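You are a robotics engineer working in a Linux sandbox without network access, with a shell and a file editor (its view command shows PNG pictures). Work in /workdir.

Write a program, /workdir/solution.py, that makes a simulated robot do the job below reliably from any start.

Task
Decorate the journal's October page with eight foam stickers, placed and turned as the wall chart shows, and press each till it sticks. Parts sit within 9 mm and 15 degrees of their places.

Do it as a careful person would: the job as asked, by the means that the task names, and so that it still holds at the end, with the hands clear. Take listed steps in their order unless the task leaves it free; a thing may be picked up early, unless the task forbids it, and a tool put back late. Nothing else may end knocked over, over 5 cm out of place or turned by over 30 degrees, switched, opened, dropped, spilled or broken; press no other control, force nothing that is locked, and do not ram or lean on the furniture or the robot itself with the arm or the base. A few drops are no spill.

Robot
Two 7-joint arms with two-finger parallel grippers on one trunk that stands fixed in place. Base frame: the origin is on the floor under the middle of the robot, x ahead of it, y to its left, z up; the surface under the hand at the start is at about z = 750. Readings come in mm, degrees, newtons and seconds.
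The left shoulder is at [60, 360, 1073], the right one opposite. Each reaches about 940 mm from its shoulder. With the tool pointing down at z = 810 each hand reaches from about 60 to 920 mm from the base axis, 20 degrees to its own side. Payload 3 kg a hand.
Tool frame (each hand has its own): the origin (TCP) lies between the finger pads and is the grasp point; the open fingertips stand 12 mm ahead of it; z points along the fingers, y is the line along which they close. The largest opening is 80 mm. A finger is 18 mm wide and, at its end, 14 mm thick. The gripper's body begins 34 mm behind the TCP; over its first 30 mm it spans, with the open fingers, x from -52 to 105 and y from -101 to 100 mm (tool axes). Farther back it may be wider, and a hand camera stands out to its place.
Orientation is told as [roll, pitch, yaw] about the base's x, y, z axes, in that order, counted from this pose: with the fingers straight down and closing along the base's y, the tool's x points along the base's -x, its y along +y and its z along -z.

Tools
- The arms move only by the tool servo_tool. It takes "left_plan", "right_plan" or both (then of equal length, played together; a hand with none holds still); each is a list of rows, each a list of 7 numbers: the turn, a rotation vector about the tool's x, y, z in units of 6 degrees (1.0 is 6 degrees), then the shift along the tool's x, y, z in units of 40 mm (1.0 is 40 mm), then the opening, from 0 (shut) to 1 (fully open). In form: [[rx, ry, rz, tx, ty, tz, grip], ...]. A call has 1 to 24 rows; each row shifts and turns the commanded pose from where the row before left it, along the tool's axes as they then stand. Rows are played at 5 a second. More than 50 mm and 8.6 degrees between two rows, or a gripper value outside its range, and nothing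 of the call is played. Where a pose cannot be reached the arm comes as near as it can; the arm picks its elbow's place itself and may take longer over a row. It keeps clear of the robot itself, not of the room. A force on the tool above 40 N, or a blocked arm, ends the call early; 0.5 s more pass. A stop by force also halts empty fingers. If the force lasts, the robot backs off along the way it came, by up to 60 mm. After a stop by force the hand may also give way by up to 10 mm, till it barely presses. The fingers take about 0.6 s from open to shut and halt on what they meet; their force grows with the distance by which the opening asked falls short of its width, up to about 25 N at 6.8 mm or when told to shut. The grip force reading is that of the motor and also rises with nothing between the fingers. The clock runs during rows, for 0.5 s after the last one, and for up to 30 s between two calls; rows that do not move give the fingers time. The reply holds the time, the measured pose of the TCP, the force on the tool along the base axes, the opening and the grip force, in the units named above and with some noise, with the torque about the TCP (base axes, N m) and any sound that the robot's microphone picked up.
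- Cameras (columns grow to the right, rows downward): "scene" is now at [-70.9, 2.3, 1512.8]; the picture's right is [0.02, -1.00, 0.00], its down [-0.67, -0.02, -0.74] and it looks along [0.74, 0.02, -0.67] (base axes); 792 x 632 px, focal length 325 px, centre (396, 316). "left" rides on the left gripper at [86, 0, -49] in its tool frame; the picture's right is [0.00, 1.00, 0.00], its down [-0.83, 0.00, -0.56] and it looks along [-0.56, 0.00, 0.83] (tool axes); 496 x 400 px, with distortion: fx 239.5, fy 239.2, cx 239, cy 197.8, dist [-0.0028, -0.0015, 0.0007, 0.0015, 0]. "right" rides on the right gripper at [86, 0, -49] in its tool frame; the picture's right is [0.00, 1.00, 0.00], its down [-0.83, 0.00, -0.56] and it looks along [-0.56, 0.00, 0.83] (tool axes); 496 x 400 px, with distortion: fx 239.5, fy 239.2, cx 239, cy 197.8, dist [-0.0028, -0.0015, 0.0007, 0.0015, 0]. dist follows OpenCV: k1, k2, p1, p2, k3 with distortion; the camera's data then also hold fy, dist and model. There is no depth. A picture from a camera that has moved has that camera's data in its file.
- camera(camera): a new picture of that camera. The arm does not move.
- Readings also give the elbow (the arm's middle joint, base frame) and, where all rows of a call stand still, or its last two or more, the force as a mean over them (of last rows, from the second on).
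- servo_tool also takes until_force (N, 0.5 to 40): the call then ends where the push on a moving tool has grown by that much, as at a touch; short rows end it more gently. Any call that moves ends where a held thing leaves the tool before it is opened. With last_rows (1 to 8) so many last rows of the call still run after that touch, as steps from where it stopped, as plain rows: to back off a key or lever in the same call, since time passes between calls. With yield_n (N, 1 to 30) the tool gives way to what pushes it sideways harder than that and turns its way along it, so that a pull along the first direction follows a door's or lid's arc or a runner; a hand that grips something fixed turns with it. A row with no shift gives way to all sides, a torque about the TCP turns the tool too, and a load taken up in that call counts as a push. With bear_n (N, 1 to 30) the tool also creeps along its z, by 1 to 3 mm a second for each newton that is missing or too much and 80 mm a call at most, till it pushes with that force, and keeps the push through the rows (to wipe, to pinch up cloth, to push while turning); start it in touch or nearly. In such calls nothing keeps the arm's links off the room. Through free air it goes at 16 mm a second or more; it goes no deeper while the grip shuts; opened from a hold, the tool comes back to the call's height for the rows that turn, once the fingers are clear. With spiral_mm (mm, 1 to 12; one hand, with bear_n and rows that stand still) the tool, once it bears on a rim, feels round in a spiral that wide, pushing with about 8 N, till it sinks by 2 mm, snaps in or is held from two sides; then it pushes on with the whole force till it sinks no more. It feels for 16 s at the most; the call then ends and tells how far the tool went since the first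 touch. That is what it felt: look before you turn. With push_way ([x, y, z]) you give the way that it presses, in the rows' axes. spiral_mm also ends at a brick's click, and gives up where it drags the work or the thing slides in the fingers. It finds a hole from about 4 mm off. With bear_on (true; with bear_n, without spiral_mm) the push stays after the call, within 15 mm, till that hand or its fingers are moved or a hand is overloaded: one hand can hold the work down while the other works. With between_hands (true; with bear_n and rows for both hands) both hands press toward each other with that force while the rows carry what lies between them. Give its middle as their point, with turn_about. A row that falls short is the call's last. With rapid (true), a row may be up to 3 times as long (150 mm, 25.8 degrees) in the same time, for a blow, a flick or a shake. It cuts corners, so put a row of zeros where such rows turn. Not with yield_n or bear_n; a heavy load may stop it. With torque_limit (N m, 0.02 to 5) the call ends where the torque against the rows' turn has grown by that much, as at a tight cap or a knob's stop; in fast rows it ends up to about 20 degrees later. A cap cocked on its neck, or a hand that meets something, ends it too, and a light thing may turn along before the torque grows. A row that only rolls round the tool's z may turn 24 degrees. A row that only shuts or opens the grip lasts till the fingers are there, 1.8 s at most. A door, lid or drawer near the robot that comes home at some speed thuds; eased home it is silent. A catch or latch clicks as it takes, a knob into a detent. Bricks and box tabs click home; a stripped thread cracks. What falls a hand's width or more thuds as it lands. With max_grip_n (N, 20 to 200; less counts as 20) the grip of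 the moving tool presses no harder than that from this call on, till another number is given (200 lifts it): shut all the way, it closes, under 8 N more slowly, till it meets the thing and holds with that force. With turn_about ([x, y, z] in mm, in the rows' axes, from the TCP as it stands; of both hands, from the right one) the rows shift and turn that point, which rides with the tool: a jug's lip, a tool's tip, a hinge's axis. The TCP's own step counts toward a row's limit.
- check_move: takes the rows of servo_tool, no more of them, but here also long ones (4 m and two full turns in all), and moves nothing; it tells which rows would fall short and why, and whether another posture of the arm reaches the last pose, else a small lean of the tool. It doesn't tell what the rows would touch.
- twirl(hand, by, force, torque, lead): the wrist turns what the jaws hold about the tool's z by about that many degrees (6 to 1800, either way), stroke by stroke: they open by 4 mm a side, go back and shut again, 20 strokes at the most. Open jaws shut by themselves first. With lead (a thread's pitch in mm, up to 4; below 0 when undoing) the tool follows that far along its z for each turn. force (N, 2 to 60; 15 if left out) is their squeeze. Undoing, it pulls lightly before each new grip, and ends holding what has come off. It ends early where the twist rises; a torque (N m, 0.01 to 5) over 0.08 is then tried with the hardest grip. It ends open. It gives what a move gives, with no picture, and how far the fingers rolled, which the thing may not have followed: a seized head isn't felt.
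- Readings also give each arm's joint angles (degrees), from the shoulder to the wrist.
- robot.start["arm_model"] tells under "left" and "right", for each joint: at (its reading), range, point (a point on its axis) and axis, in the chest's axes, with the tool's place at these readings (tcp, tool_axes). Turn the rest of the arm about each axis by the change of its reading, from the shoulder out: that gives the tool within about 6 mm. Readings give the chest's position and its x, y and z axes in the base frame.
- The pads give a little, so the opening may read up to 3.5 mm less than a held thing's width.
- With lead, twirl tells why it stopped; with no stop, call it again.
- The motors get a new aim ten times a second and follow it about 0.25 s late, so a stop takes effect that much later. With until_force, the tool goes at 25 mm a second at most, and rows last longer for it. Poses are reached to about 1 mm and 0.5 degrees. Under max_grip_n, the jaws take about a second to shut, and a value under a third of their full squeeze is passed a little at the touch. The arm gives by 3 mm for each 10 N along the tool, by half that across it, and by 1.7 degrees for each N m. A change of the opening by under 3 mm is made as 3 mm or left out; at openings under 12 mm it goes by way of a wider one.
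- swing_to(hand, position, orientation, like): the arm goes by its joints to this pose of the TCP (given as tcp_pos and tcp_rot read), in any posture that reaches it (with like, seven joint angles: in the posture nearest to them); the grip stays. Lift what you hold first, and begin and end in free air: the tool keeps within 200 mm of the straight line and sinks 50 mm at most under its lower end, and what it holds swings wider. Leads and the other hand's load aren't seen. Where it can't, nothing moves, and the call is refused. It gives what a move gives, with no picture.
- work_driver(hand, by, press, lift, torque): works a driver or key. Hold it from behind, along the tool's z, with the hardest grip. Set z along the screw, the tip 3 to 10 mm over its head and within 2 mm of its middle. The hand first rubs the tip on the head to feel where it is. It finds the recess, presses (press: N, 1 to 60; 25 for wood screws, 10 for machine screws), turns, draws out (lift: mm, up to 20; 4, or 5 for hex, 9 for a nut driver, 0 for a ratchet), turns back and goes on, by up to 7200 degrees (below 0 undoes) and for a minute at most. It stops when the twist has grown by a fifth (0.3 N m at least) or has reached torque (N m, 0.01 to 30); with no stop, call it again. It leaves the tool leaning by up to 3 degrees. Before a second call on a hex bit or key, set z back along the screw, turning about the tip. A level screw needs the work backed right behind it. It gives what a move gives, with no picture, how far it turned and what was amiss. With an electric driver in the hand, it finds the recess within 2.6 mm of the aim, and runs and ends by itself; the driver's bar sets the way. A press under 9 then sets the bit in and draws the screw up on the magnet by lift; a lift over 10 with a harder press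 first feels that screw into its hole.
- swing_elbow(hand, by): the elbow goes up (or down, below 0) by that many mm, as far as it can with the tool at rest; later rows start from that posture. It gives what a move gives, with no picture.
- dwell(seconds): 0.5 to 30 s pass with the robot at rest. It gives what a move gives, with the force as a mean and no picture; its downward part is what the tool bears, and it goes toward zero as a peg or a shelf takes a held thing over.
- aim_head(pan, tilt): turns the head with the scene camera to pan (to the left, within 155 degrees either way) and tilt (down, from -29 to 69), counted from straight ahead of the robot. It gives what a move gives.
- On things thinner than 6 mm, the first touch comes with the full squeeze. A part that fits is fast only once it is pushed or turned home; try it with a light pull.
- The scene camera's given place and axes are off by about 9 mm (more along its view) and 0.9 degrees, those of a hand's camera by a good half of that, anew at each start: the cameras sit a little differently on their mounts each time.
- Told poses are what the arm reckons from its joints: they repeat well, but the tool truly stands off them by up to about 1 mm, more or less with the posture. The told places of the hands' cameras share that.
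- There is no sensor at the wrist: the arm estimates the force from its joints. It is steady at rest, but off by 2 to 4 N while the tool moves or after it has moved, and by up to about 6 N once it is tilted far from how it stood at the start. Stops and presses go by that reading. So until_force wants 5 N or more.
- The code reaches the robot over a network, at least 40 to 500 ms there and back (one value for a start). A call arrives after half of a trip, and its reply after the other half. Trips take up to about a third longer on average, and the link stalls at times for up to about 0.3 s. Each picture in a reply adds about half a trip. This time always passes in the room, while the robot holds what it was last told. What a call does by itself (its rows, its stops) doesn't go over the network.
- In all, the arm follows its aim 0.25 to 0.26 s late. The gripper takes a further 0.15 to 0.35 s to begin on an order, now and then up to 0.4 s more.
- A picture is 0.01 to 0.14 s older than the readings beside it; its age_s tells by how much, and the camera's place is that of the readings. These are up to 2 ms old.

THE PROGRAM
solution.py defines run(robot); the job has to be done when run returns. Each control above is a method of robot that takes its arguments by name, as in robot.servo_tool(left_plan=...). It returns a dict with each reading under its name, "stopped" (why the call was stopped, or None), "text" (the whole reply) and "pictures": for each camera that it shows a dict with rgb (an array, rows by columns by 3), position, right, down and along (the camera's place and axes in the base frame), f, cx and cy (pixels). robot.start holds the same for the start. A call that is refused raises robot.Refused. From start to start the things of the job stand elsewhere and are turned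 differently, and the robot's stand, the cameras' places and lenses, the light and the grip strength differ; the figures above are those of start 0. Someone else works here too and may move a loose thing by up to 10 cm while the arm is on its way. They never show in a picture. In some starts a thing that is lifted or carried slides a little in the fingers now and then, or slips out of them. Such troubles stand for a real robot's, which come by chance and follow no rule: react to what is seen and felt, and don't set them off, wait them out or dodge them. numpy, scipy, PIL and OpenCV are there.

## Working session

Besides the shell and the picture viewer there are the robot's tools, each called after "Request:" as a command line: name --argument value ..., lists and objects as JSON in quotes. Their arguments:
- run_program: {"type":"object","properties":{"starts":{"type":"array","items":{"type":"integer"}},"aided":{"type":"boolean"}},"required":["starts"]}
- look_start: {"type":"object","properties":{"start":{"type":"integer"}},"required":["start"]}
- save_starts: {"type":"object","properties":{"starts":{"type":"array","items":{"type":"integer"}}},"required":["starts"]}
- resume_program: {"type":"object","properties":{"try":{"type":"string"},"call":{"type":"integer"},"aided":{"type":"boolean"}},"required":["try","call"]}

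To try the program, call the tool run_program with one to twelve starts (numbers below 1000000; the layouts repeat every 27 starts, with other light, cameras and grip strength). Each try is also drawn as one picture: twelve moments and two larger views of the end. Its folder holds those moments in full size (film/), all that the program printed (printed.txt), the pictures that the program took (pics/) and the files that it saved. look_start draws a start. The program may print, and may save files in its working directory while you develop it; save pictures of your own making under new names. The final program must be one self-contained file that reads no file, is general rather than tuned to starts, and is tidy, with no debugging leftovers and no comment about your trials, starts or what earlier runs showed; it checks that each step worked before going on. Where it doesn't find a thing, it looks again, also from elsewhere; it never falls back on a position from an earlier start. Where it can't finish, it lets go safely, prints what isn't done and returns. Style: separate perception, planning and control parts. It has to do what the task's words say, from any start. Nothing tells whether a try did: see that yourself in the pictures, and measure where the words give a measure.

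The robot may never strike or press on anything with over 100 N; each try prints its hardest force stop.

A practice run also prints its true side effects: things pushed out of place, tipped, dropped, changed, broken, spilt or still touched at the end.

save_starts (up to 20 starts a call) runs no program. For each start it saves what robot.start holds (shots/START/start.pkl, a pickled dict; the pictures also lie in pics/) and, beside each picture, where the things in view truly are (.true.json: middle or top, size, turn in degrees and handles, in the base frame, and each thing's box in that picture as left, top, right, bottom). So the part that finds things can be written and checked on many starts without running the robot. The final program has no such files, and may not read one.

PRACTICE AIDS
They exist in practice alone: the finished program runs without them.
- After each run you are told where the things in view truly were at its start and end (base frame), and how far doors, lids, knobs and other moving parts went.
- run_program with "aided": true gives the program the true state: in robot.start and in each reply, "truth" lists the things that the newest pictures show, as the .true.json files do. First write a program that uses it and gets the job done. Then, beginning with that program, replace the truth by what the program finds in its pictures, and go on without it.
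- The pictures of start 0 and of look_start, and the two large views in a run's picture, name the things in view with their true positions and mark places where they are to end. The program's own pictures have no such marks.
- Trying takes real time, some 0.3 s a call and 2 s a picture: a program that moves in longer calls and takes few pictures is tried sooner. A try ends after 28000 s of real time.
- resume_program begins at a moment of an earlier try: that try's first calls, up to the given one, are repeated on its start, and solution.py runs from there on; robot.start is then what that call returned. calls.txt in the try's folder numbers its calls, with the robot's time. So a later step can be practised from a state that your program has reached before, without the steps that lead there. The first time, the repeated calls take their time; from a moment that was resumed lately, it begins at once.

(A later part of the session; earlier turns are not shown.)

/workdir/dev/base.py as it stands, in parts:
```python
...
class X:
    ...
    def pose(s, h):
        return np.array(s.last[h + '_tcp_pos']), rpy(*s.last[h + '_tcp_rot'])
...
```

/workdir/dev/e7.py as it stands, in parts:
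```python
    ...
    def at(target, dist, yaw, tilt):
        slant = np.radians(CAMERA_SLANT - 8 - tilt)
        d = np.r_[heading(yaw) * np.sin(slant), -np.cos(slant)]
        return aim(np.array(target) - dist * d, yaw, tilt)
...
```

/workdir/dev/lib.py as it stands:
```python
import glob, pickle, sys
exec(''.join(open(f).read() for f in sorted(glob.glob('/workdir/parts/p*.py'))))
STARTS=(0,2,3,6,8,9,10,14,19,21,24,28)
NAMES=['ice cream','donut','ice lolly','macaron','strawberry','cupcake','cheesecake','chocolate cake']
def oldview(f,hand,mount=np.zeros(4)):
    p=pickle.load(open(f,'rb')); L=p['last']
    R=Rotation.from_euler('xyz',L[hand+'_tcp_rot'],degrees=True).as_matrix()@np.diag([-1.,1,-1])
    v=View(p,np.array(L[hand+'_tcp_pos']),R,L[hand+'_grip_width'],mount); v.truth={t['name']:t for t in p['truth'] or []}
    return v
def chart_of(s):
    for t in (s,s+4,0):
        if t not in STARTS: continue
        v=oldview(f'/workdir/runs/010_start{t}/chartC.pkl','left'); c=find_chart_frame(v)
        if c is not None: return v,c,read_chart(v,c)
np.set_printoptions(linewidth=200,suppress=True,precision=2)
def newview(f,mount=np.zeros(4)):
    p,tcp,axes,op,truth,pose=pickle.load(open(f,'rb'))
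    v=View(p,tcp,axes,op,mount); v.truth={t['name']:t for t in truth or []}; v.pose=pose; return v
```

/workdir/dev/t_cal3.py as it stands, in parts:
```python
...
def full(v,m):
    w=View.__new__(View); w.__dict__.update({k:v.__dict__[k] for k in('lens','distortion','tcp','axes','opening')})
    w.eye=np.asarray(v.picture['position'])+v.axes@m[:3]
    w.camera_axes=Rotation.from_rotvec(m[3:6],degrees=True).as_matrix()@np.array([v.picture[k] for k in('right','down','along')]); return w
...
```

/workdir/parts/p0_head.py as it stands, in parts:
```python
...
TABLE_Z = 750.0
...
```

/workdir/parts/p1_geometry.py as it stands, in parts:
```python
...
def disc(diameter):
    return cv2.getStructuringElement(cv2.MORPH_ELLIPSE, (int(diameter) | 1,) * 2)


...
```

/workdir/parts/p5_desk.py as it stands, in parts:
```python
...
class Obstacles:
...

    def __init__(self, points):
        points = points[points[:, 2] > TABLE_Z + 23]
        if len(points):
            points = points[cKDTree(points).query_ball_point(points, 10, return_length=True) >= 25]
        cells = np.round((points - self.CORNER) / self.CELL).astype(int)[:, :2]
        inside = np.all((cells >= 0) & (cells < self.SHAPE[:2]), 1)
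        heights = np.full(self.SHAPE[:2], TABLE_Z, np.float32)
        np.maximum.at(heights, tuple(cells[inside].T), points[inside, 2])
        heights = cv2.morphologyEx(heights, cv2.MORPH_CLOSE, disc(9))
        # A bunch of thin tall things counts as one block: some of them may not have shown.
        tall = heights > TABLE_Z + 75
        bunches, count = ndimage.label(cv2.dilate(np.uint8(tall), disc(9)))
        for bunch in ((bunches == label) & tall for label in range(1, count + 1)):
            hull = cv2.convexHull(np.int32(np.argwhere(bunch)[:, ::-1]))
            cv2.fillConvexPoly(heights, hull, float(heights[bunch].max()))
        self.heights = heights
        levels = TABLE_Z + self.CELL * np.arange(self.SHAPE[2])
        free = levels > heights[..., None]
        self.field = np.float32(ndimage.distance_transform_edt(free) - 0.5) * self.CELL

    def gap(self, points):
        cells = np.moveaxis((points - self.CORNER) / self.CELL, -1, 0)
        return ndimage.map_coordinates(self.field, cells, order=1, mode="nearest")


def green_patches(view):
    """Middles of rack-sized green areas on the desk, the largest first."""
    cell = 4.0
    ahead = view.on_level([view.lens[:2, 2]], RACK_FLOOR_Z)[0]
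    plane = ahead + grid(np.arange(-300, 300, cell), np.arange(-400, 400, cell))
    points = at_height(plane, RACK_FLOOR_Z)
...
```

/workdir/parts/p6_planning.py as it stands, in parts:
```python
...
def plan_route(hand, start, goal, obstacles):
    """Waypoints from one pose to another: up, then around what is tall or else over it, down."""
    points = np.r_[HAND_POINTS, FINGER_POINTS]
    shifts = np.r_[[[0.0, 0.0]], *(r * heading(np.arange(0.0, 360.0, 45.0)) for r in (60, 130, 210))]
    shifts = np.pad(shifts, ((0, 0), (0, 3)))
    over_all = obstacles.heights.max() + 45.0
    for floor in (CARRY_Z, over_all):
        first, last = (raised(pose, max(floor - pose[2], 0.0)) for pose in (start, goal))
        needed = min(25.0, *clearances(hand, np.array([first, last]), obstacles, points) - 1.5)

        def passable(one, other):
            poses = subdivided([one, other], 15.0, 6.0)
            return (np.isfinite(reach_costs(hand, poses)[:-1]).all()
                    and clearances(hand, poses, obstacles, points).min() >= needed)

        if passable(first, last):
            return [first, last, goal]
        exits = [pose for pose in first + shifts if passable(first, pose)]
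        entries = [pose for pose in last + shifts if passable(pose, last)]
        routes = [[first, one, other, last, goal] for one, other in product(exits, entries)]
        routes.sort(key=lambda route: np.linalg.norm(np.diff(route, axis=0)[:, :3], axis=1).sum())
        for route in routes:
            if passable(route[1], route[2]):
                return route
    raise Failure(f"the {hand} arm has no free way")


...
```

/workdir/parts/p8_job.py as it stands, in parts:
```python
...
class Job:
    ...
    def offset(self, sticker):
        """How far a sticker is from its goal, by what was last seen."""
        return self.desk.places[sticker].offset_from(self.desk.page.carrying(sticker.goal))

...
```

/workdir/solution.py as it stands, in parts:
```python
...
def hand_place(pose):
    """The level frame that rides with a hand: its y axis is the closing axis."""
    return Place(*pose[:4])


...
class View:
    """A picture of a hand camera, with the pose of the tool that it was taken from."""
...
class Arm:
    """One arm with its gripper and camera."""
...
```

View /workdir/view/m.png

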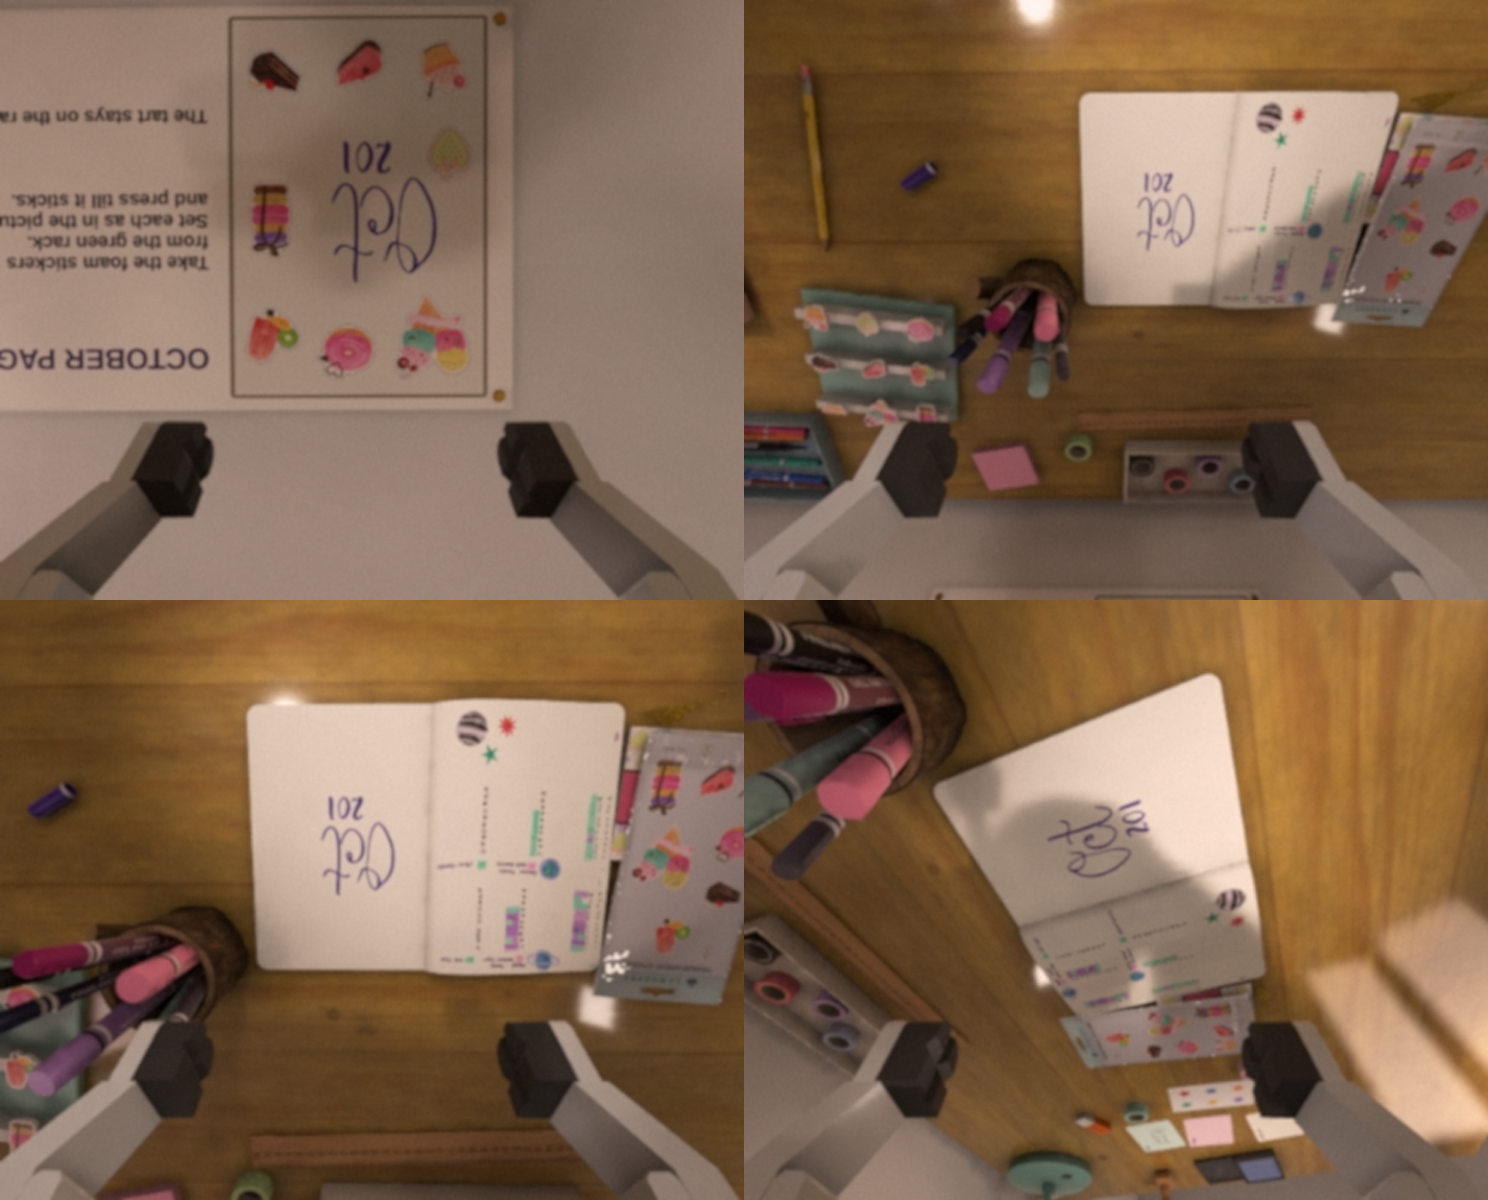

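```bash
cd /workdir; python3 - <<'E'
import re
f='parts/p5_desk.py'; s=open(f).read()
a=s.index('    def __init__(self, points):'); b=s.index('    def gap(self')
s=s[:a]+'''    def __init__(self, points):
        points = points[points[:, 2] > TABLE_Z + 23]
        if len(points):
            points = points[cKDTree(points).query_ball_point(points, 10, return_length=True) >= 25]
        tall = points[:, 2] > TABLE_Z + 75
        levels = TABLE_Z + self.CELL * np.arange(self.SHAPE[2])
        low = cv2.morphologyEx(self.heights_of(points[~tall]), cv2.MORPH_CLOSE, disc(9))
        solid = levels <= low[..., None]
        # A bunch of thin tall things counts as one block, as some of them may not have shown.
        # They fan out from their holder, so the block narrows downward.
        tops = self.heights_of(points[tall])
        bunches, count = ndimage.label(cv2.dilate(np.uint8(tops > TABLE_Z), disc(9)))
        for bunch in ((bunches == label) & (tops > TABLE_Z) for label in range(1, count + 1)):
            hull = cv2.convexHull(np.int32(np.argwhere(bunch)[:, ::-1]))
            block = cv2.fillConvexPoly(np.zeros(bunch.shape, np.uint8), hull, 1)
            depth = ndimage.distance_transform_edt(block) * self.CELL
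            under_top = tops[bunch].max() - levels
            narrowing = np.minimum(2.0 + 0.13 * under_top, 0.25 * depth.max())
            solid |= (under_top >= 0) & (depth[..., None] > narrowing)
        self.highest = levels[solid.any((0, 1))].max()
        self.field = np.float32(ndimage.distance_transform_edt(~solid) - 0.5) * self.CELL

    def heights_of(self, points):
        cells = np.round((points - self.CORNER) / self.CELL).astype(int)[:, :2]
        inside = np.all((cells >= 0) & (cells < self.SHAPE[:2]), 1)
        heights = np.full(self.SHAPE[:2], TABLE_Z, np.float32)
        np.maximum.at(heights, tuple(cells[inside].T), points[inside, 2])
        return heights

'''+s[b:]
open(f,'w').write(s)
f='parts/p6_planning.py'; s=open(f).read()
s=s.replace('obstacles.heights.max() + 45.0','obstacles.highest + 45.0')
open(f,'w').write(s)
E
python3 dev/t_lolly.py
```

```text
0 -14.0 yaw 288.0 gap 2.4 cost 2.2 at [-52.  16. -45.] true [32.  5.  8. 28. 15.] lowest 796
0 -20.0 yaw 288.0 gap 6.0 cost 3.1 at [-52.  16. -45.] true [36.  8. 11. 32. 21.] lowest 784
0 -25.0 yaw 288.0 gap 11.4 cost 4.0 at [-52.  16. -45.] true [42. 13. 16. 38. 27.] lowest 774
0 -28.0 yaw 288.0 gap 13.5 cost 4.7 at [-52.  16. -45.] true [44. 15. 18. 40. 29.] lowest 768
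0 -30.0 yaw 282.0 gap 11.9 cost 6.3 at [106. -22. -52.] true [49. 21. 20. 43. 33.] lowest 764
2 -25.0 yaw 288.0 gap 9.2 cost 4.0 at [-52.  16. -45.] true [42. 13. 16. 38. 27.] lowest 774
3 -25.0 yaw 282.0 gap 9.3 cost 5.2 at [-52.  16. -45.] true [43. 15. 15. 37. 27.] lowest 774
19 -25.0 yaw 288.0 gap 9.7 cost 4.0 at [-52.  16. -45.] true [42. 13. 16. 38. 27.] lowest 774
21 -14.0 yaw 288.0 gap -0.2 cost 2.2 at [-52.  16. -45.] true [32.  5.  8. 28. 15.] lowest 796
21 -20.0 yaw 288.0 gap 4.0 cost 3.1 at [-52.  16. -45.] true [36.  8. 11. 32. 21.] lowest 784
21 -25.0 yaw 288.0 gap 9.7 cost 4.0 at [-52.  16. -45.] true [42. 13. 16. 38. 27.] lowest 774
21 -28.0 yaw 288.0 gap 11.9 cost 4.7 at [-52.  16. -45.] true [44. 15. 18. 40. 29.] lowest 768
21 -30.0 yaw 282.0 gap 11.9 cost 6.3 at [106. -22. -52.] true [49. 21. 20. 43. 33.] lowest 764
[(252, np.float64(0.9)), (258, np.float64(1.1)), (264, np.float64(2.1)), (270, np.float64(2.6)), (276, np.float64(3.4)), (282, np.float64(2.7)), (288, np.float64(1.6)), (294, np.float64(0.9)), (300, np.float64(0.7)), (306, np.float64(1.3)), (312, np.float64(1.9)), (318, np.float64(2.3))]
```

```bash
cd /workdir; (timeout 560 python3 dev/t_plan.py 0 1 2 3 4 5 6 7 8 9 10 11 12 13 > view/plan_a.txt &  timeout 560 python3 dev/t_plan.py 14 15 16 17 18 19 20 21 22 23 24 25 26 > view/plan_b.txt; wait); cat view/plan_a.txt view/plan_b.txt | sed 's/ |/|/g'
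```

```text
grips 0.7s
0 [0. 0.] [781. -86.] -9.0 1s ice c:R228/20 c1.8 g25 L276/0 c0.3 g40|donut:L252/0 c1.4 g12^|ice l:R48/-8 c0.6 g31 L294/-25 c4.4 g10|macar:R186/25 c4.2 g15|straw:L270/-8 c1.1 g21|cupca:R66/-8 c1.5 g14|chees:R132/0 c0.5 g32|choco:R84/0 c0.5 g27 
1 [0. 0.] [785. -76.] -2.0 1s ice c:R48/-20 c2.9 g17 L276/0 c0.3 g40|donut:L246/0 c1.1 g13^|ice l:R36/-8 c0.8 g16 L294/-25 c4.4 g10|macar:R192/25 c5.4 g15|straw:L270/-8 c1.1 g16|cupca:R66/-8 c1.2 g21|chees:R132/0 c0.6 g32|choco:R84/0 c0.5 g27 
2 [   0. -100.] [ 764. -175.] -1.0 2s ice c:R60/-8 c3.0 g21^|donut:R114/0 c0.2 g28 L294/0 c0.3 g17|ice l:R120/0 c0.2 g21 L294/-25 c4.4 g10|macar:R0/-8 c0.7 g14|straw:R90/0 c0.7 g33|cupca:R66/0 c1.0 g23|chees:R132/0 c0.5 g32|choco:R84/0 c0.5 g27 
3 [   0. -100.] [ 813. -170.] 0.0 2s ice c:R48/-20 c3.6 g16 L276/0 c0.3 g48|donut:R114/0 c0.2 g36 L294/0 c0.3 g17|ice l:R120/8 c0.3 g21 L294/-25 c4.4 g10|macar:R186/25 c3.4 g15|straw:R90/0 c0.7 g33|cupca:R66/0 c1.0 g32|chees:R132/0 c0.5 g32|choco:R84/0 c0.5 g27 
4 [  0. -50.] [ 760. -140.] 4.0 2s ice c:R54/-8 c0.8 g20 L276/0 c0.3 g39|donut:L306/0 c0.6 g17|ice l:R120/0 c0.2 g21 L294/-25 c4.9 g8|macar:R0/-14 c1.0 g22|straw:R78/0 c1.0 g31|cupca:R66/0 c1.0 g20|chees:R132/0 c0.5 g33|choco:R84/0 c0.5 g27 
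5 [   0. -100.] [ 750. -172.] 0.0 2s ice c:R60/-8 c3.0 g21|donut:L54/8 c2.8 g12|ice l:R120/0 c0.2 g21 L294/-25 c4.4 g10|macar:R0/-8 c0.3 g14|straw:R90/0 c0.7 g33|cupca:R66/0 c1.0 g20|chees:R132/0 c0.5 g32|choco:R84/0 c0.5 g27 
6 [0. 0.] [784. -74.] 7.0 1s ice c:R48/-20 c3.7 g17 L276/0 c0.3 g40|donut:L234/0 c0.6 g16^|ice l:R120/8 c0.5 g21 L294/-25 c4.4 g10|macar:R186/25 c4.1 g12|straw:L270/-8 c1.0 g25|cupca:R66/-8 c1.3 g16|chees:R132/0 c0.5 g32|choco:R84/0 c0.5 g27 
7 [  0. -50.] [ 789. -123.] 2.0 2s ice c:R48/-20 c2.5 g17 L276/0 c0.3 g39|donut:R114/0 c0.2 g35 L300/0 c0.4 g15|ice l:R120/8 c0.3 g20 L294/-25 c4.9 g8|macar:R186/25 c2.8 g13|straw:R78/0 c1.0 g31|cupca:R66/0 c1.0 g31|chees:R132/0 c0.5 g33|choco:R84/0 c0.5 g27 
8 [ 0. 50.] [745. -52.] -3.0 1s ice c:R54/-8 c1.2 g20 L276/0 c0.3 g39|donut:L306/0 c0.5 g17|ice l:L300/0 c0.2 g21 L294/-25 c4.9 g8|macar:R0/-20 c2.7 g17|straw:L270/0 c0.7 g32|cupca:L66/8 c1.6 g16|chees:R42/-8 c0.9 g34|choco:R84/0 c0.5 g27 
9 [0. 0.] [769. -78.] 19.0 2s ice c:R48/-20 c2.8 g17 L276/0 c0.3 g40|donut:L294/0 c0.3 g17|ice l:R54/0 c0.3 g32 L294/-25 c4.4 g10|macar:R348/-14 c6.3 g12|straw:L270/-8 c1.0 g29|cupca:R66/-8 c1.3 g16|chees:R132/0 c0.5 g32|choco:R84/0 c0.5 g22 
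10 [  0. 100.] [760.  16.] -6.0 1s ice c:R228/25 c2.5 g23 L276/0 c0.3 g40|donut:L240/0 c2.5 g7^|ice l:L234/0 c0.3 g20 L294/-25 c4.4 g10|macar:L0/-14 c2.5 g22|straw:L270/0 c0.7 g33|cupca:L66/8 c1.1 g21|chees:L312/0 c0.6 g32|choco:R84/-8 c0.7 g22 
11 [  0. -50.] [ 763. -125.] -11.0 2s ice c:R60/-8 c0.8 g19 L276/0 c0.3 g39|donut:L252/0 c3.1 g6^|ice l:R120/0 c0.2 g21 L294/-25 c4.9 g8|macar:R0/-20 c2.1 g17|straw:R78/0 c1.0 g31|cupca:R66/0 c1.1 g15|chees:R132/0 c0.5 g33|choco:R84/0 c0.5 g27 
12 [ 0. 50.] [749. -26.] -3.0 1s ice c:R222/14 c1.6 g28 L276/0 c0.3 g39|donut:L234/0 c2.1 g8^|ice l:L234/0 c0.3 g18^ L294/-25 c4.9 g8|macar:L0/-14 c2.7 g19|straw:L270/0 c0.7 g32|cupca:L66/8 c1.1 g22|chees:R42/-8 c0.9 g34|choco:R84/0 c0.5 g27 
13 [0. 0.] [749. -92.] 3.0 1s ice c:R54/-8 c0.9 g20 L276/0 c0.3 g40|donut:L300/0 c0.3 g17|ice l:R120/0 c0.2 g21 L294/-25 c4.4 g10|macar:R0/-14 c1.3 g22|straw:L258/0 c0.9 g31|cupca:R66/0 c2.0 g14|chees:R132/0 c0.5 g32|choco:R84/0 c0.5 g27 
grips 0.7s
14 [  0. 100.] [783.  13.] 1.0 2s ice c:L180/25 c6.0 g23 L276/0 c0.3 g46|donut:L240/0 c0.6 g19^|ice l:L234/0 c0.5 g28 L294/-25 c4.4 g10|macar:L0/-20 c5.1 g15|straw:L270/0 c0.7 g33|cupca:L246/0 c1.1 g28^|chees:L306/-8 c1.1 g31|choco:R54/-8 c0.9 g16 
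15 [0. 0.] [786. -77.] 6.0 2s ice c:R48/-20 c3.9 g17 L276/0 c0.3 g40|donut:L234/0 c0.5 g17^|ice l:R120/8 c0.6 g21 L294/-25 c4.4 g10|macar:R186/25 c3.9 g15|straw:L270/-8 c1.1 g26|cupca:R66/-8 c1.3 g16|chees:R132/8 c0.6 g29|choco:R84/0 c0.5 g27 
16 [ 0. 50.] [753. -39.] -3.0 2s ice c:R222/14 c1.6 g28 L276/0 c0.3 g39|donut:L234/0 c0.6 g16^|ice l:L234/0 c0.4 g28^ L294/-25 c4.9 g8|macar:R186/25 c3.3 g13|straw:L270/0 c0.7 g32|cupca:L66/0 c1.5 g13|chees:R42/-8 c0.9 g34|choco:R84/0 c0.5 g27 
17 [   0. -100.] [ 756. -182.] -1.0 2s ice c:R60/-8 c3.0 g21|donut:L306/-8 c2.5 g7|ice l:R120/0 c0.2 g21 L294/-25 c4.4 g10|macar:R0/-8 c0.3 g14|straw:R90/0 c0.7 g33|cupca:R66/0 c1.0 g17|chees:R132/0 c0.5 g32|choco:R84/0 c0.5 g27 
18 [0. 0.] [797. -87.] 4.0 1s ice c:R180/25 c4.8 g23 L276/0 c0.3 g40|donut:L234/0 c0.8 g17^|ice l:R36/-8 c1.0 g33 L294/-25 c4.4 g10|macar:FAIL|straw:L276/-14 c2.3 g26|cupca:R66/-8 c1.3 g17|chees:R132/8 c0.6 g29|choco:R84/0 c0.5 g27 
19 [  0. -50.] [ 769. -128.] -15.0 2s ice c:R54/-8 c0.8 g20 L276/0 c0.3 g39|donut:R114/0 c0.2 g26 L300/0 c0.4 g15|ice l:R120/0 c0.2 g21 L294/-25 c4.9 g8|macar:R0/-20 c2.6 g17|straw:R78/0 c1.0 g31|cupca:R66/8 c1.1 g20|chees:R132/0 c0.5 g33|choco:R84/0 c0.5 g27 
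20 [0. 0.] [785. -80.] 14.0 2s ice c:R180/25 c4.0 g23 L276/0 c0.3 g40|donut:L300/0 c0.3 g17|ice l:R120/8 c0.4 g18 L294/-25 c4.4 g10|macar:R186/25 c3.5 g11|straw:L270/-8 c1.3 g29|cupca:R66/-8 c1.3 g16|chees:R132/0 c0.5 g32|choco:R84/0 c0.5 g24 
21 [ 0. 50.] [755. -12.] 3.0 1s ice c:R48/-20 c2.8 g17 L276/0 c0.3 g39|donut:L54/8 c2.2 g11|ice l:L48/0 c0.5 g15 L294/-25 c4.9 g8|macar:L0/-14 c2.3 g13^|straw:L270/0 c0.7 g28|cupca:L66/0 c1.0 g31|chees:R42/-8 c0.9 g34|choco:R84/0 c0.5 g27 
22 [  0. -50.] [ 765. -122.] 1.0 2s ice c:R54/-8 c1.2 g20 L276/0 c0.3 g39|donut:L234/0 c2.1 g8^|ice l:R120/0 c0.2 g21 L294/-25 c4.9 g8|macar:R0/-14 c1.7 g22|straw:R78/0 c1.0 g31|cupca:R66/0 c1.0 g28|chees:R132/0 c0.5 g33|choco:R84/0 c0.5 g27 
23 [0. 0.] [ 751. -108.] 0.0 1s ice c:R54/-8 c0.8 g20 L276/0 c0.3 g40|donut:L300/0 c0.3 g17|ice l:L240/-20 c6.7 g3|macar:R0/-14 c1.2 g22|straw:L270/-8 c1.0 g29|cupca:R66/0 c2.3 g12|chees:R132/0 c0.5 g32|choco:R84/0 c0.5 g22 
24 [  50. -100.] [ 812. -182.] 2.0 2s ice c:R48/-20 c3.4 g17 L276/0 c0.3 g41|donut:R114/0 c0.2 g36 L294/0 c0.3 g17|ice l:R120/8 c0.3 g22 L294/-25 c4.2 g11|macar:R186/25 c3.0 g13|straw:R78/0 c0.9 g31|cupca:R66/0 c1.0 g22|chees:R312/0 c0.5 g32|choco:R84/0 c0.5 g29 
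25 [0. 0.] [768. -80.] 8.0 2s ice c:R48/-20 c2.3 g17 L276/0 c0.3 g40|donut:L306/0 c0.4 g18|ice l:R120/0 c0.2 g21 L294/-25 c4.4 g10|macar:R0/-20 c2.6 g17|straw:L270/-8 c1.0 g29|cupca:R66/-8 c1.2 g17|chees:R132/0 c0.5 g32|choco:R84/0 c0.5 g27 
26 [0. 0.] [769. -79.] -2.0 2s ice c:R222/14 c1.9 g28 L276/0 c0.3 g40|donut:L240/0 c1.8 g9^|ice l:R120/8 c0.4 g21 L294/-25 c4.4 g10|macar:R186/25 c3.0 g14|straw:L258/-8 c1.0 g29^|cupca:R66/-8 c1.2 g18|chees:R132/0 c0.5 g32|choco:R84/0 c0.5 g27 
```

```bash
cd /workdir; cat > dev/debug.py <<'E'


# ---- development logging ----
import pickle, time, traceback
_LOG = open('log.txt', 'w')
_S = {'t': 0.0, 'truth': {}, 'fresh': {}, 'n': 0, 'depth': 0, 'job': None, 'calls': 0}
_NAMES = ['ice cream', 'donut', 'ice lolly', 'macaron', 'strawberry', 'cupcake', 'cheesecake', 'chocolate cake']
np.set_printoptions(linewidth=200, suppress=True, precision=1)
def _log(*a):
    print('%6.1f c%-4d' % (_S['t'], _S['calls']), '  ' * _S['depth'], *a, file=_LOG, flush=True)
def _name(k):
    j = _S['job']
    return _NAMES[j.stickers.index(k)] if j and k in j.stickers else '?'
def _fmt(v):
    if isinstance(v, Sticker): return _name(v)
    if isinstance(v, Place): return '(%.1f %.1f %.1f %.1f)' % tuple(v)
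    if isinstance(v, Arm): return v.hand
    if isinstance(v, np.record): return '<x%.1f y%.1f yaw%.0f t%.0f o%.1f w%.1f s%.0f c%.1f>' % tuple(v)
    if isinstance(v, np.recarray): return 'contacts'
    if isinstance(v, np.ndarray): return str(v) if v.size < 7 else 'arr'
    if isinstance(v, (float, np.floating)): return '%.2f' % v
    if isinstance(v, (tuple, list)): return '[' + ' '.join(map(_fmt, v[:8])) + ']'
    if isinstance(v, (View, Pattern, Obstacles)): return type(v).__name__
    if isinstance(v, dict): return 'dict'
    return str(v)
def _trace(cls, name, enter=True, after=None):
    inner = getattr(cls, name)
    def outer(self, *a, **k):
        if enter: _log(name, *map(_fmt, a)); _S['depth'] += 1
        try:
            r = inner(self, *a, **k)
        except Exception as e:
            _log('!!', name, type(e).__name__, e); raise
        finally:
            if enter: _S['depth'] -= 1
        if after: _log(' ' + name, *([] if enter else map(_fmt, a)), '->', _fmt(r), after(self, r, *a))
        return r
    setattr(cls, name, outer)
def _true(k, place):
    t = _S['fresh'].get('foam %s sticker' % _name(k))
    if not t: return ''
    return 'TRUE %s yaw %.0f tilt %s err %s' % (t['centre'], t['yaw'] + 90, t['tilt'], place.xy - t['centre'][:2])
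def _armstate(a): return '%s pose %s F %s open %.1f asked %.1f sq %.1f' % (a.hand, a.pose, a.force, a.opening, a.asked_opening, a.squeeze)
for _n in ('prepare', 'decorate_with', 'transfer', 'pick', 'lay', 'press', 'nudge', 'let_go', 'withdraw', 'hunt'): _trace(Job, _n)
_trace(Job, 'sticks', True, lambda s, r, k: '')
_trace(Job, 'calibrate', False, lambda s, r, a: np.round(a.mount, 2))
_trace(Job, 'locate', False, lambda s, r, k: 'off %s %s' % (_fmt(s.offset(k)), _true(k, r)))
_trace(Job, 'confirm', False, lambda s, r, k, p: '')
_trace(Job, 'last_look', False, lambda s, r, a, k, l: _true(k, r))
_trace(Job, 'grip_as_held', False, lambda s, r, a, k, g: _true(k, hand_place(a.pose)))
_trace(Job, 'choose', False, lambda s, r, *a: '')
_trace(Job, 'note_page', False, lambda s, r, *a: '%s %s %s' % (s.working, _fmt(s.desk.page), [(t['centre'], t['yaw']) for n, t in _S['fresh'].items() if 'journal' in n]))
for _n in ('grip', 'set_down', 'press_down', 'feel_down'): _trace(Arm, _n, False, lambda s, r, *a: _armstate(s))
_note, _look, _play, _init, _plan = Arm.note, Arm.look, Arm.play, Job.__init__, plan_transfer
def _n2(self, reply):
    _S['t'] = reply.get('t', _S['t']); _note(self, reply)
Arm.note = _n2
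def _p2(self, steps, **o):
    _S['calls'] += -(-len(steps) // 24)
    r = _play(self, steps, **o)
    if r and 'as was asked' not in r: _log('STOP', r, _armstate(self))
    return r
Arm.play = _p2
def _l2(self):
    _S['calls'] += 1
    r = self.robot.camera(camera=self.hand)
    _S['fresh'] = {t['name']: t for t in r.get('truth') or []}
    return View(r['pictures'][self.hand], self.pose[:3], self.axes, self.opening, self.mount)
Arm.look = _l2
def _i2(self, robot):
    _init(self, robot); _S['job'] = self
Job.__init__ = _i2
def plan_transfer(*a):
    r = _plan(*a); _log('plan', _fmt(r)); return r
E
cat > build.sh <<'E'
#!/bin/bash
cd /workdir; cat parts/p*.py > solution.py
for f in "$@"; do cat dev/$f.py >> solution.py; done
python3 -m py_compile solution.py && wc -l solution.py
E
chmod +x build.sh; ./build.sh debug
```

```text
1624 solution.py
```

Request:
run_program --starts '[0]' --aided true

```text
start 0: the program crashed; ended at 205 s after 135 calls; force stops 1, the hardest at 40 N; side effects: foam donut is still touched; picture: runs/012_start0/film.png
truly, at the start (base frame, mm): foam ice cream sticker middle [848.0, -97.0, 780.0], turned -99.0 degrees; foam donut sticker middle [730.0, -22.0, 780.0], turned -99.0 degrees; foam ice lolly sticker middle [789.0, -31.0, 780.0], turned -99.0 degrees; foam macaron sticker middle [856.0, -41.0, 780.0], turned -99.0 degrees; foam cupcake sticker middle [713.0, -133.0, 780.0], turned -99.0 degrees; foam cheesecake sticker middle [781.0, -86.0, 780.0], turned -99.0 degrees; foam chocolate cake sticker middle [772.0, -142.0, 780.0], turned -99.0 degrees; foam strawberry sticker middle [721.0, -78.0, 780.0], turned -99.0 degrees; thermal printer design dial middle [629.0, -252.0, 807.0], turned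 to -0.0 degrees (shut -45.0, open 45.0); print key middle [627.0, -280.0, 802.0], slid to -0.0 (shut 0.0, open 2.0); thermal printer power switch middle [625.0, -299.0, 805.0], slid to 0.0 (shut 0.0, open 10.0); thermal printer lid middle [699.0, -280.0, 805.0], turned to -0.0 degrees (shut 0.0, open 105.0); thermal printer middle [642.0, -280.0, 778.0], turned -90.0 degrees; magenta gel pen cap middle [658.0, 103.0, 885.0], turned 67.0 degrees; pink highlighter cap middle [675.0, 135.0, 866.0], turned 77.0 degrees; grey fineliner cap middle [704.0, 147.0, 879.0], turned 170.0 degrees
truly, at the end (base frame, mm): foam ice cream sticker middle [884.0, -90.0, 757.0], turned 5.0 degrees; foam donut sticker middle [598.0, 209.0, 843.0], turned -75.0 degrees; foam ice lolly sticker middle [787.0, -30.0, 780.0], turned -98.0 degrees; foam macaron sticker middle [846.0, -35.0, 778.0], turned -89.0 degrees; foam cupcake sticker middle [712.0, -132.0, 780.0], turned -98.0 degrees; foam cheesecake sticker middle [779.0, -85.0, 780.0], turned -98.0 degrees; foam chocolate cake sticker middle [771.0, -140.0, 780.0], turned -98.0 degrees; foam strawberry sticker middle [720.0, -77.0, 780.0], turned -98.0 degrees; october page middle [605.0, 229.0, 757.0], turned to -0.0 degrees (shut 0.0, open 178.0); bullet journal middle [605.0, 230.0, 753.0], turned -90.0 degrees; pink highlighter cap middle [675.0, 135.0, 866.0], turned 77.0 degrees; pink highlighter middle [680.0, 128.0, 818.0], turned 77.0 degrees; grey fineliner cap middle [704.0, 147.0, 879.0], turned 170.0 degrees; magenta gel pen cap middle [658.0, 103.0, 885.0], turned 67.0 degrees; tracker page middle [606.0, 305.0, 761.0], turned to -0.3 degrees (shut 0.0, open 124.0); magenta gel pen middle [668.0, 104.0, 827.0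], turned 67.0 degrees
truly, parts that move: thermal printer design dial turns from -45 (shut) to 45 (open) degrees: -0 at the start, -0 to -0 on the way, -0 at the end; print key slides from 0 (shut) to 2 (open) mm: -0 at the start, -0 to -0 on the way, -0 at the end; thermal printer power switch slides from 0 (shut) to 10 (open) mm: 0 at the start, 0 to 0 on the way, 0 at the end; thermal printer lid turns from 0 (shut) to 105 (open) degrees: -0 at the start, -0 to -0 on the way, -0 at the end; sticker pack end flap turns from 0 (shut) to 178 (open) degrees: -0 at the start, -0 to -0 on the way, -0 at the end; sticker sheet fold turns from 0 (shut) to 70 (open) degrees: -0 at the start, -0 to -0 on the way, -0 at the end; sticker sheet fold turns from 0 (shut) to 70 (open) degrees: -0 at the start, -0 to -0 on the way, -0 at the end; sticker sheet fold turns from 0 (shut) to 70 (open) degrees: 0 at the start, 0 to 0 on the way, 0 at the end
Traceback (most recent call last):
  File "solution.py", line 1543, in run
    job.decorate_with(sticker)
    ~~~~~~~~~~~~~~~~~^^^^^^^^^
  File "solution.py", line 1581, in outer
    r = inner(self, *a, **k)
  File "solution.py", line 1499, in decorate_with
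    self.transfer(sticker)
    ~~~~~~~~~~~~~^^^^^^^^^
  File "solution.py", line 1581, in outer
    r = inner(self, *a, **k)
  File "solution.py", line 1366, in transfer
    self.lay(arm, sticker, choice.contact, end_on_page)
    ~~~~~~~~^^^^^^^^^^^^^^^^^^^^^^^^^^^^^^^^^^^^^^^^^^^
  File "solution.py", line 1581, in outer
    r = inner(self, *a, **k)
  File "solution.py", line 1422, in lay
    if np.isfinite(contact_costs(hand, np.rec.array([grip], CONTACT), end, desk.obstacles, clutter)[0]):
                                       ~~~~~~~~~~~~^^^^^^^^^^^^^^^^^
ValueError: mismatch between the number of fields and the number of arrays
```

```bash
cd /workdir; cat runs/012_start0/log.txt | cut -c1-230
```

```text
   0.0 c0     prepare
  12.9 c7        calibrate left -> None [ 3.8  0.4 -0.1  0. ]
  48.0 c35       calibrate right -> None [ 4.8  0.1  4.2 -0.6]
  69.3 c50       note_page View -> True None (598.6 229.8 757.0 0.1) []
  69.3 c50    decorate_with ice cream
  85.9 c54       locate ice cream -> (850.5 -96.3 782.0 -18.4) off [408.50 18.55] TRUE [848.0, -97.0, 780.0] yaw -9 tilt 0 err [2.5 0.7]
  85.9 c54      transfer ice cream
  85.9 c54        plan [[1.79 right <x1.2 y-1.5 yaw222 t20 o52.4 w47.4 s0 c1.7>] (534.7 193.7 761.0 0.1)]
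  85.9 c54        pick right ice cream <x1.2 y-1.5 yaw222 t20 o52.4 w47.4 s0 c1.7>
  92.4 c58           last_look right ice cream [7.00 12.00] -> (851.2 -96.1 782.0 -18.5) TRUE [848.0, -97.0, 780.0] yaw -9 tilt 0 err [3.2 0.9]
  97.7 c61           feel_down [851.9 -97.9 792.4 203.5  20. ] -> None right pose [852.5 -97.2 789.6 203.7  19.8] F [0.1 1.6 1.4] open 52.1 asked 52.4 sq 0.1
 100.0 c63           set_down [851.9 -97.9 792.4 203.5  20. ] -> 0.00 right pose [852.3 -97.5 792.6 203.6  19.8] F [-0.7  1.2  2. ] open 52.1 asked 52.4 sq 0.0
 101.1 c64          STOP stopped in row 2 (right hand): the held thing left the tool; the commanded pose is now the measured one right pose [852.3 -97.5 792.6 203.6  19.8] F [-0.3  1.5  1.9] open 40.1 asked 40.4 sq 0.1
 106.4 c67           grip 47.41 -> False right pose [852.3 -97.5 792.6 203.6  19.8] F [-0.2  1.8  1.8] open 31.0 asked 30.8 sq 0.1
 106.4 c67          !! pick Failure the fingers didn't get hold of it
 106.4 c67        !! transfer Failure the fingers didn't get hold of it
 106.4 c67      let_go
 114.8 c72      hunt ice cream
 123.9 c80         confirm ice cream (882.8 -90.7 761.0 86.3) -> (883.1 -90.8 758.5 87.5) 
 123.9 c80       locate ice cream -> (883.1 -90.8 758.5 87.5) off [418.86 87.41] TRUE [885.0, -92.0, 757.0] yaw 97 tilt 18 err [-1.9  1.2]
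 123.9 c80      transfer ice cream
 123.9 c80        plan [[51.30 right <x-3.2 y2.7 yaw108 t25 o54.8 w49.6 s0 c4.8>] (534.7 193.7 761.0 30.1)]
 123.9 c80        pick right ice cream <x-3.2 y2.7 yaw108 t25 o54.8 w49.6 s0 c4.8>
 129.4 c84           last_look right ice cream [7.00 12.00] -> (881.9 -91.0 758.5 87.1) TRUE [885.0, -92.0, 757.0] yaw 97 tilt 18 err [-3.1  1. ]
 130.5 c85          STOP stopped in row 2 (right hand): the force on the tool passed its limit at 40 N (the readings are from after the stop); the commanded pose is now the measured one right pose [879.6 -94.3 795.9 195.1  24.9] F
 130.5 c85          !! pick Failure the right arm was stopped: stopped in row 2 (right hand): the force on the tool passed its limit at 40 N (the readings are from after the stop); the commanded pose is now the measured one
 130.5 c85        !! transfer Failure the right arm was stopped: stopped in row 2 (right hand): the force on the tool passed its limit at 40 N (the readings are from after the stop); the commanded pose is now the measured one
 130.5 c85      let_go
 139.6 c91       locate ice cream -> (883.1 -90.0 758.5 86.0) off [418.17 85.91] TRUE [885.0, -91.0, 757.0] yaw 97 tilt 18 err [-1.9  1. ]
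 139.6 c91      transfer ice cream
 139.6 c91        !! transfer Failure no grip on it is within reach and clear of other things
 139.6 c91      let_go
 143.7 c95       locate ice cream -> (883.0 -90.0 758.5 86.0) off [418.12 85.87] TRUE [885.0, -91.0, 757.0] yaw 97 tilt 18 err [-2.  1.]
 143.7 c95      transfer ice cream
 143.7 c95        !! transfer Failure no grip on it is within reach and clear of other things
 143.7 c95      let_go
 147.8 c99       locate ice cream -> (883.0 -89.9 758.5 86.0) off [418.02 85.88] TRUE [885.0, -91.0, 757.0] yaw 97 tilt 18 err [-2.   1.1]
 147.8 c99      transfer ice cream
 147.8 c99        !! transfer Failure no grip on it is within reach and clear of other things
 147.8 c99      let_go
 150.8 c102      locate ice cream -> (883.1 -89.9 758.5 86.0) off [418.05 85.89] TRUE [885.0, -91.0, 757.0] yaw 97 tilt 18 err [-1.9  1.1]
 150.8 c102     transfer ice cream
 150.8 c102       !! transfer Failure no grip on it is within reach and clear of other things
 150.8 c102     let_go
 154.8 c106      locate ice cream -> (883.1 -90.1 758.5 86.0) off [418.26 85.86] TRUE [885.0, -91.0, 757.0] yaw 97 tilt 18 err [-1.9  0.9]
 154.8 c106     transfer ice cream
 154.8 c106       !! transfer Failure no grip on it is within reach and clear of other things
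 154.8 c106     let_go
 157.8 c109      locate ice cream -> (883.1 -90.0 758.5 86.0) off [418.18 85.93] TRUE [885.0, -91.0, 757.0] yaw 97 tilt 18 err [-1.9  1. ]
 157.8 c109     transfer ice cream
 157.8 c109       !! transfer Failure no grip on it is within reach and clear of other things
 157.8 c109     let_go
 161.9 c113      locate ice cream -> (883.1 -90.2 758.5 86.0) off [418.31 85.84] TRUE [885.0, -91.0, 757.0] yaw 97 tilt 18 err [-1.9  0.8]
 161.9 c113     transfer ice cream
 161.9 c113       !! transfer Failure no grip on it is within reach and clear of other things
 161.9 c113     let_go
 163.3 c114   decorate_with donut
 165.7 c116      locate donut -> (728.5 -22.5 782.0 -7.7) off [251.35 7.81] TRUE [729.0, -22.0, 780.0] yaw -8 tilt 0 err [-0.5 -0.5]
 165.7 c116     transfer donut
 165.7 c116       plan [[2.01 left <x0.7 y-1.8 yaw252 t0 o37.6 w32.6 s0 c1.3>] (678.8 223.9 761.0 0.1)]
 165.7 c116       pick left donut <x0.7 y-1.8 yaw252 t0 o37.6 w32.6 s0 c1.3>
 184.1 c123          last_look left donut [7.00 12.00] -> (727.9 -18.4 782.0 -7.8) TRUE [729.0, -22.0, 780.0] yaw -8 tilt 0 err [-1.1  3.6]
 191.6 c128          feel_down [ 728.4  -20.2  790.  -115.8    0. ] -> None left pose [ 729.2  -20.5  786.8 -115.8    0.1] F [-0.6  0.6 -0.9] open 38.0 asked 37.6 sq 0.0
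 193.9 c130          set_down [ 728.4  -20.2  790.  -115.8    0. ] -> 0.00 left pose [ 727.9  -19.6  790.4 -115.8   -0.3] F [-0.2  1.8 -1.5] open 38.0 asked 37.6 sq 0.1
 198.1 c132          grip 32.58 -> True left pose [ 728.8  -19.5  790.2 -115.8   -0.3] F [-0.6  0.8 -2.3] open 24.9 asked 22.4 sq 9.3
 198.1 c132       lay left donut <x0.7 y-1.8 yaw252 t0 o37.6 w32.6 s0 c1.3> (80.2 -6.1 4.0 0.0)
 204.9 c135          note_page View -> True left (603.6 233.7 757.0 0.2) [([605.0, 230.0, 753.0], -90.0)]
 204.9 c135         !! lay ValueError mismatch between the number of fields and the number of arrays
 204.9 c135       !! transfer ValueError mismatch between the number of fields and the number of arrays
 204.9 c135     !! decorate_with ValueError mismatch between the number of fields and the number of arrays
```

View /workdir/runs/012_start0/film.png

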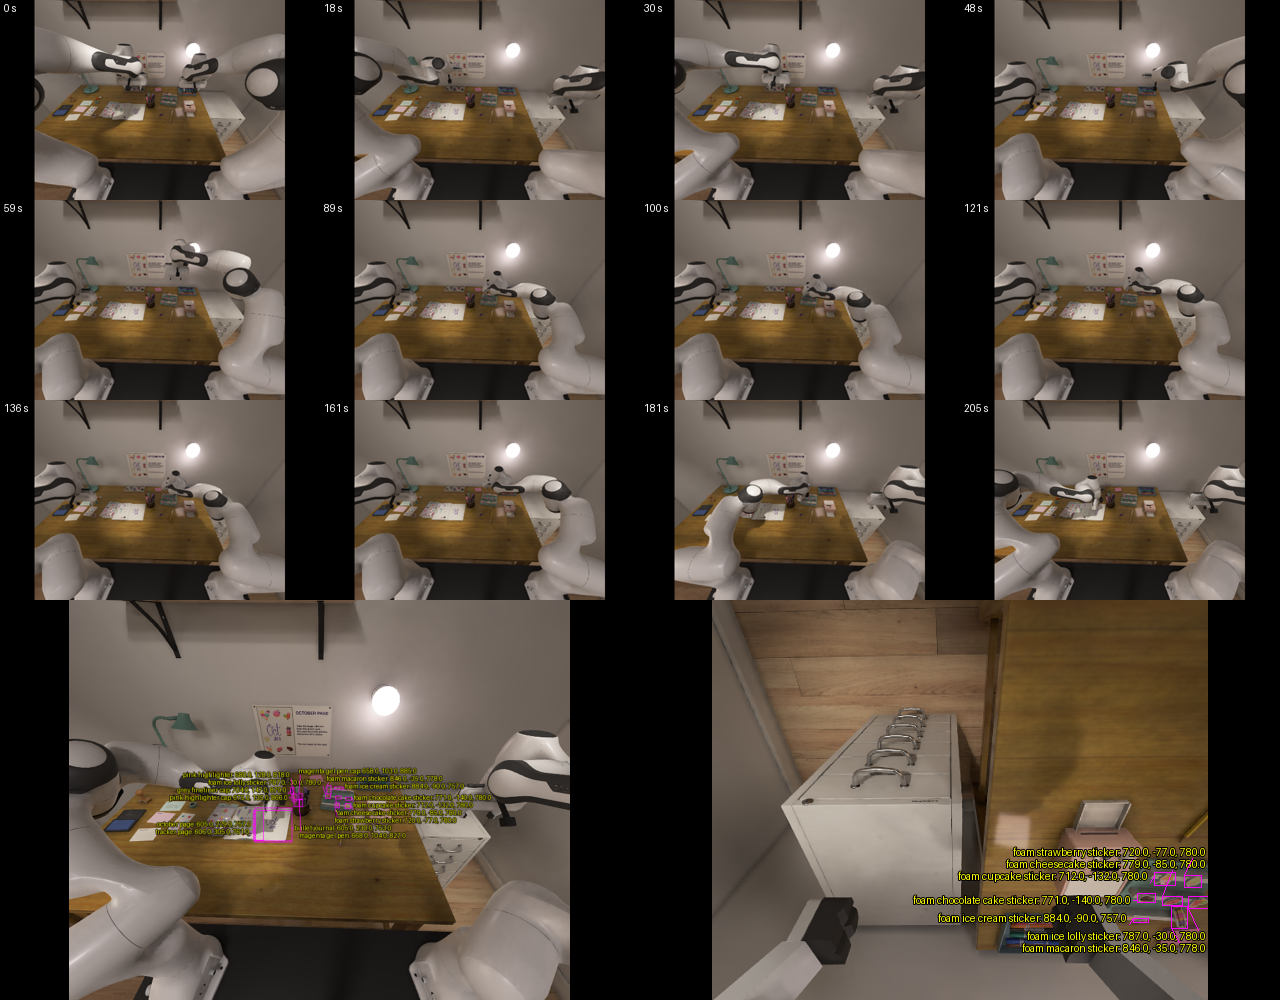

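```bash
cd /workdir; ls runs/012_start0/pics/*.png | sed 's/.*\///' | tr '\n' ' '; cat dev/t_cal3.py; sed -n 56,70p runs/012_start0/calls.txt | cut -c1-200
```

```text
000_left.png 000_right.png 000_scene.png 009_left.png 012_left.png 016_left.png 019_left.png 023_left.png 026_left.png 030_left.png 032_left.png 036_left.png 043_right.png 045_right.png 047_right.png 051_right.png 054_right.png 058_right.png 066_right.png 071_right.png 089_right.png 092_right.png 095_right.png 098_right.png 103_right.png 111_right.png 116_right.png 120_right.png 123_right.png 128_right.png 131_right.png 136_right.png 139_right.png 148_left.png 162_left.png exec(open('/workdir/dev/lib.py').read())
def full(v,m):
    w=View.__new__(View); w.__dict__.update({k:v.__dict__[k] for k in('lens','distortion','tcp','axes','opening')})
    w.eye=np.asarray(v.picture['position'])+v.axes@m[:3]
    w.camera_axes=Rotation.from_rotvec(m[3:6],degrees=True).as_matrix()@np.array([v.picture[k] for k in('right','down','along')]); return w
for s in (0,2,3,19,21):
    d=f'runs/011_start{s}/'
    m0=measure_mount(newview(d+'wallL.pkl'))
    vs=[newview(d+n+'.pkl',m0) for n in('wallL','wallL2','chart')]; cs=[find_chart_frame(x) for x in vs]
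    C=triangulate(vs,cs); print(s,'chart',C.mean(0),np.linalg.norm(C-np.roll(C,-1,0),axis=1),'x of corners',C[:,0])
    st,page=read_chart(vs[2],cs[2]); page.least_score=0; obs=[]
    Q=np.array([(30,35),(30,-10),(-30,-5),(-10,40.)])
    for i in range(6):
        v=newview(d+f'calL{i}.pkl',m0); r=page.search(v,Place(620,230,757.2,0),150,20); r=page.refine([v],r.place,True)
        pts=page.points[::2]; vals=page.values[::2]
        W=lambda a,p: at_height(r.place.outward(p+a[:2]+p@a[2:].reshape(2,2)/40),r.place.z)
        ok=v.sample(v.free,W(np.zeros(6),pts)[None])[0]>.99; ink=cv2.GaussianBlur(v.ink,(0,0),1)
        f=lambda a: standardised(ndimage.map_coordinates(ink,v.pixels(W(a,pts[ok])).T[::-1],order=1))-standardised(vals[ok])
        a=least_squares(f,np.zeros(6),diff_step=None,x_scale=1).x
        obs+= [(v,q,p) for q,p in zip(Q,v.pixels(W(a,Q)))]
    def res(x):
        P=Place(x[6],x[7],757.2,x[8])
        return np.concatenate([full(v,x[:6]).pixels(np.r_[P.outward(q*x[9:11]),757.2])-p for v,q,p in obs]+[x[3:6]*0.1])
    sol=least_squares(res,np.r_[m0[:3],0,0,0,605,r.place.y,0,1,1]); x=sol.x
    w=full(vs[0],x[:6]); err=[]
    for side in(-1,1):
        pts=(np.array([PAD_BUMP,PAD_FRONT])+[0,vs[0].opening/2,0])*[1,side,1]
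        err+=list(np.array(pad_marks(vs[0],side))-np.diag(w.pixels(vs[0].from_tool(pts))))
    print('   rms %.2f'%sol.fun.std(),'mount',x[:6],'pads',m0,'page',x[6:9],'scale',np.round(x[9:]*100-100,2),'px',np.array(err))
56 90.3 s servo_tool
57 92.4 s servo_tool
58 92.5 s camera
59 93.8 s servo_tool
60 95.0 s servo_tool
61 97.7 s servo_tool
62 98.9 s servo_tool
63 100.0 s servo_tool
64 101.1 s servo_tool
65 102.9 s servo_tool
66 104.6 s servo_tool
67 106.4 s servo_tool
68 108.8 s servo_tool
69 110.7 s servo_tool
70 112.9 s servo_tool
```

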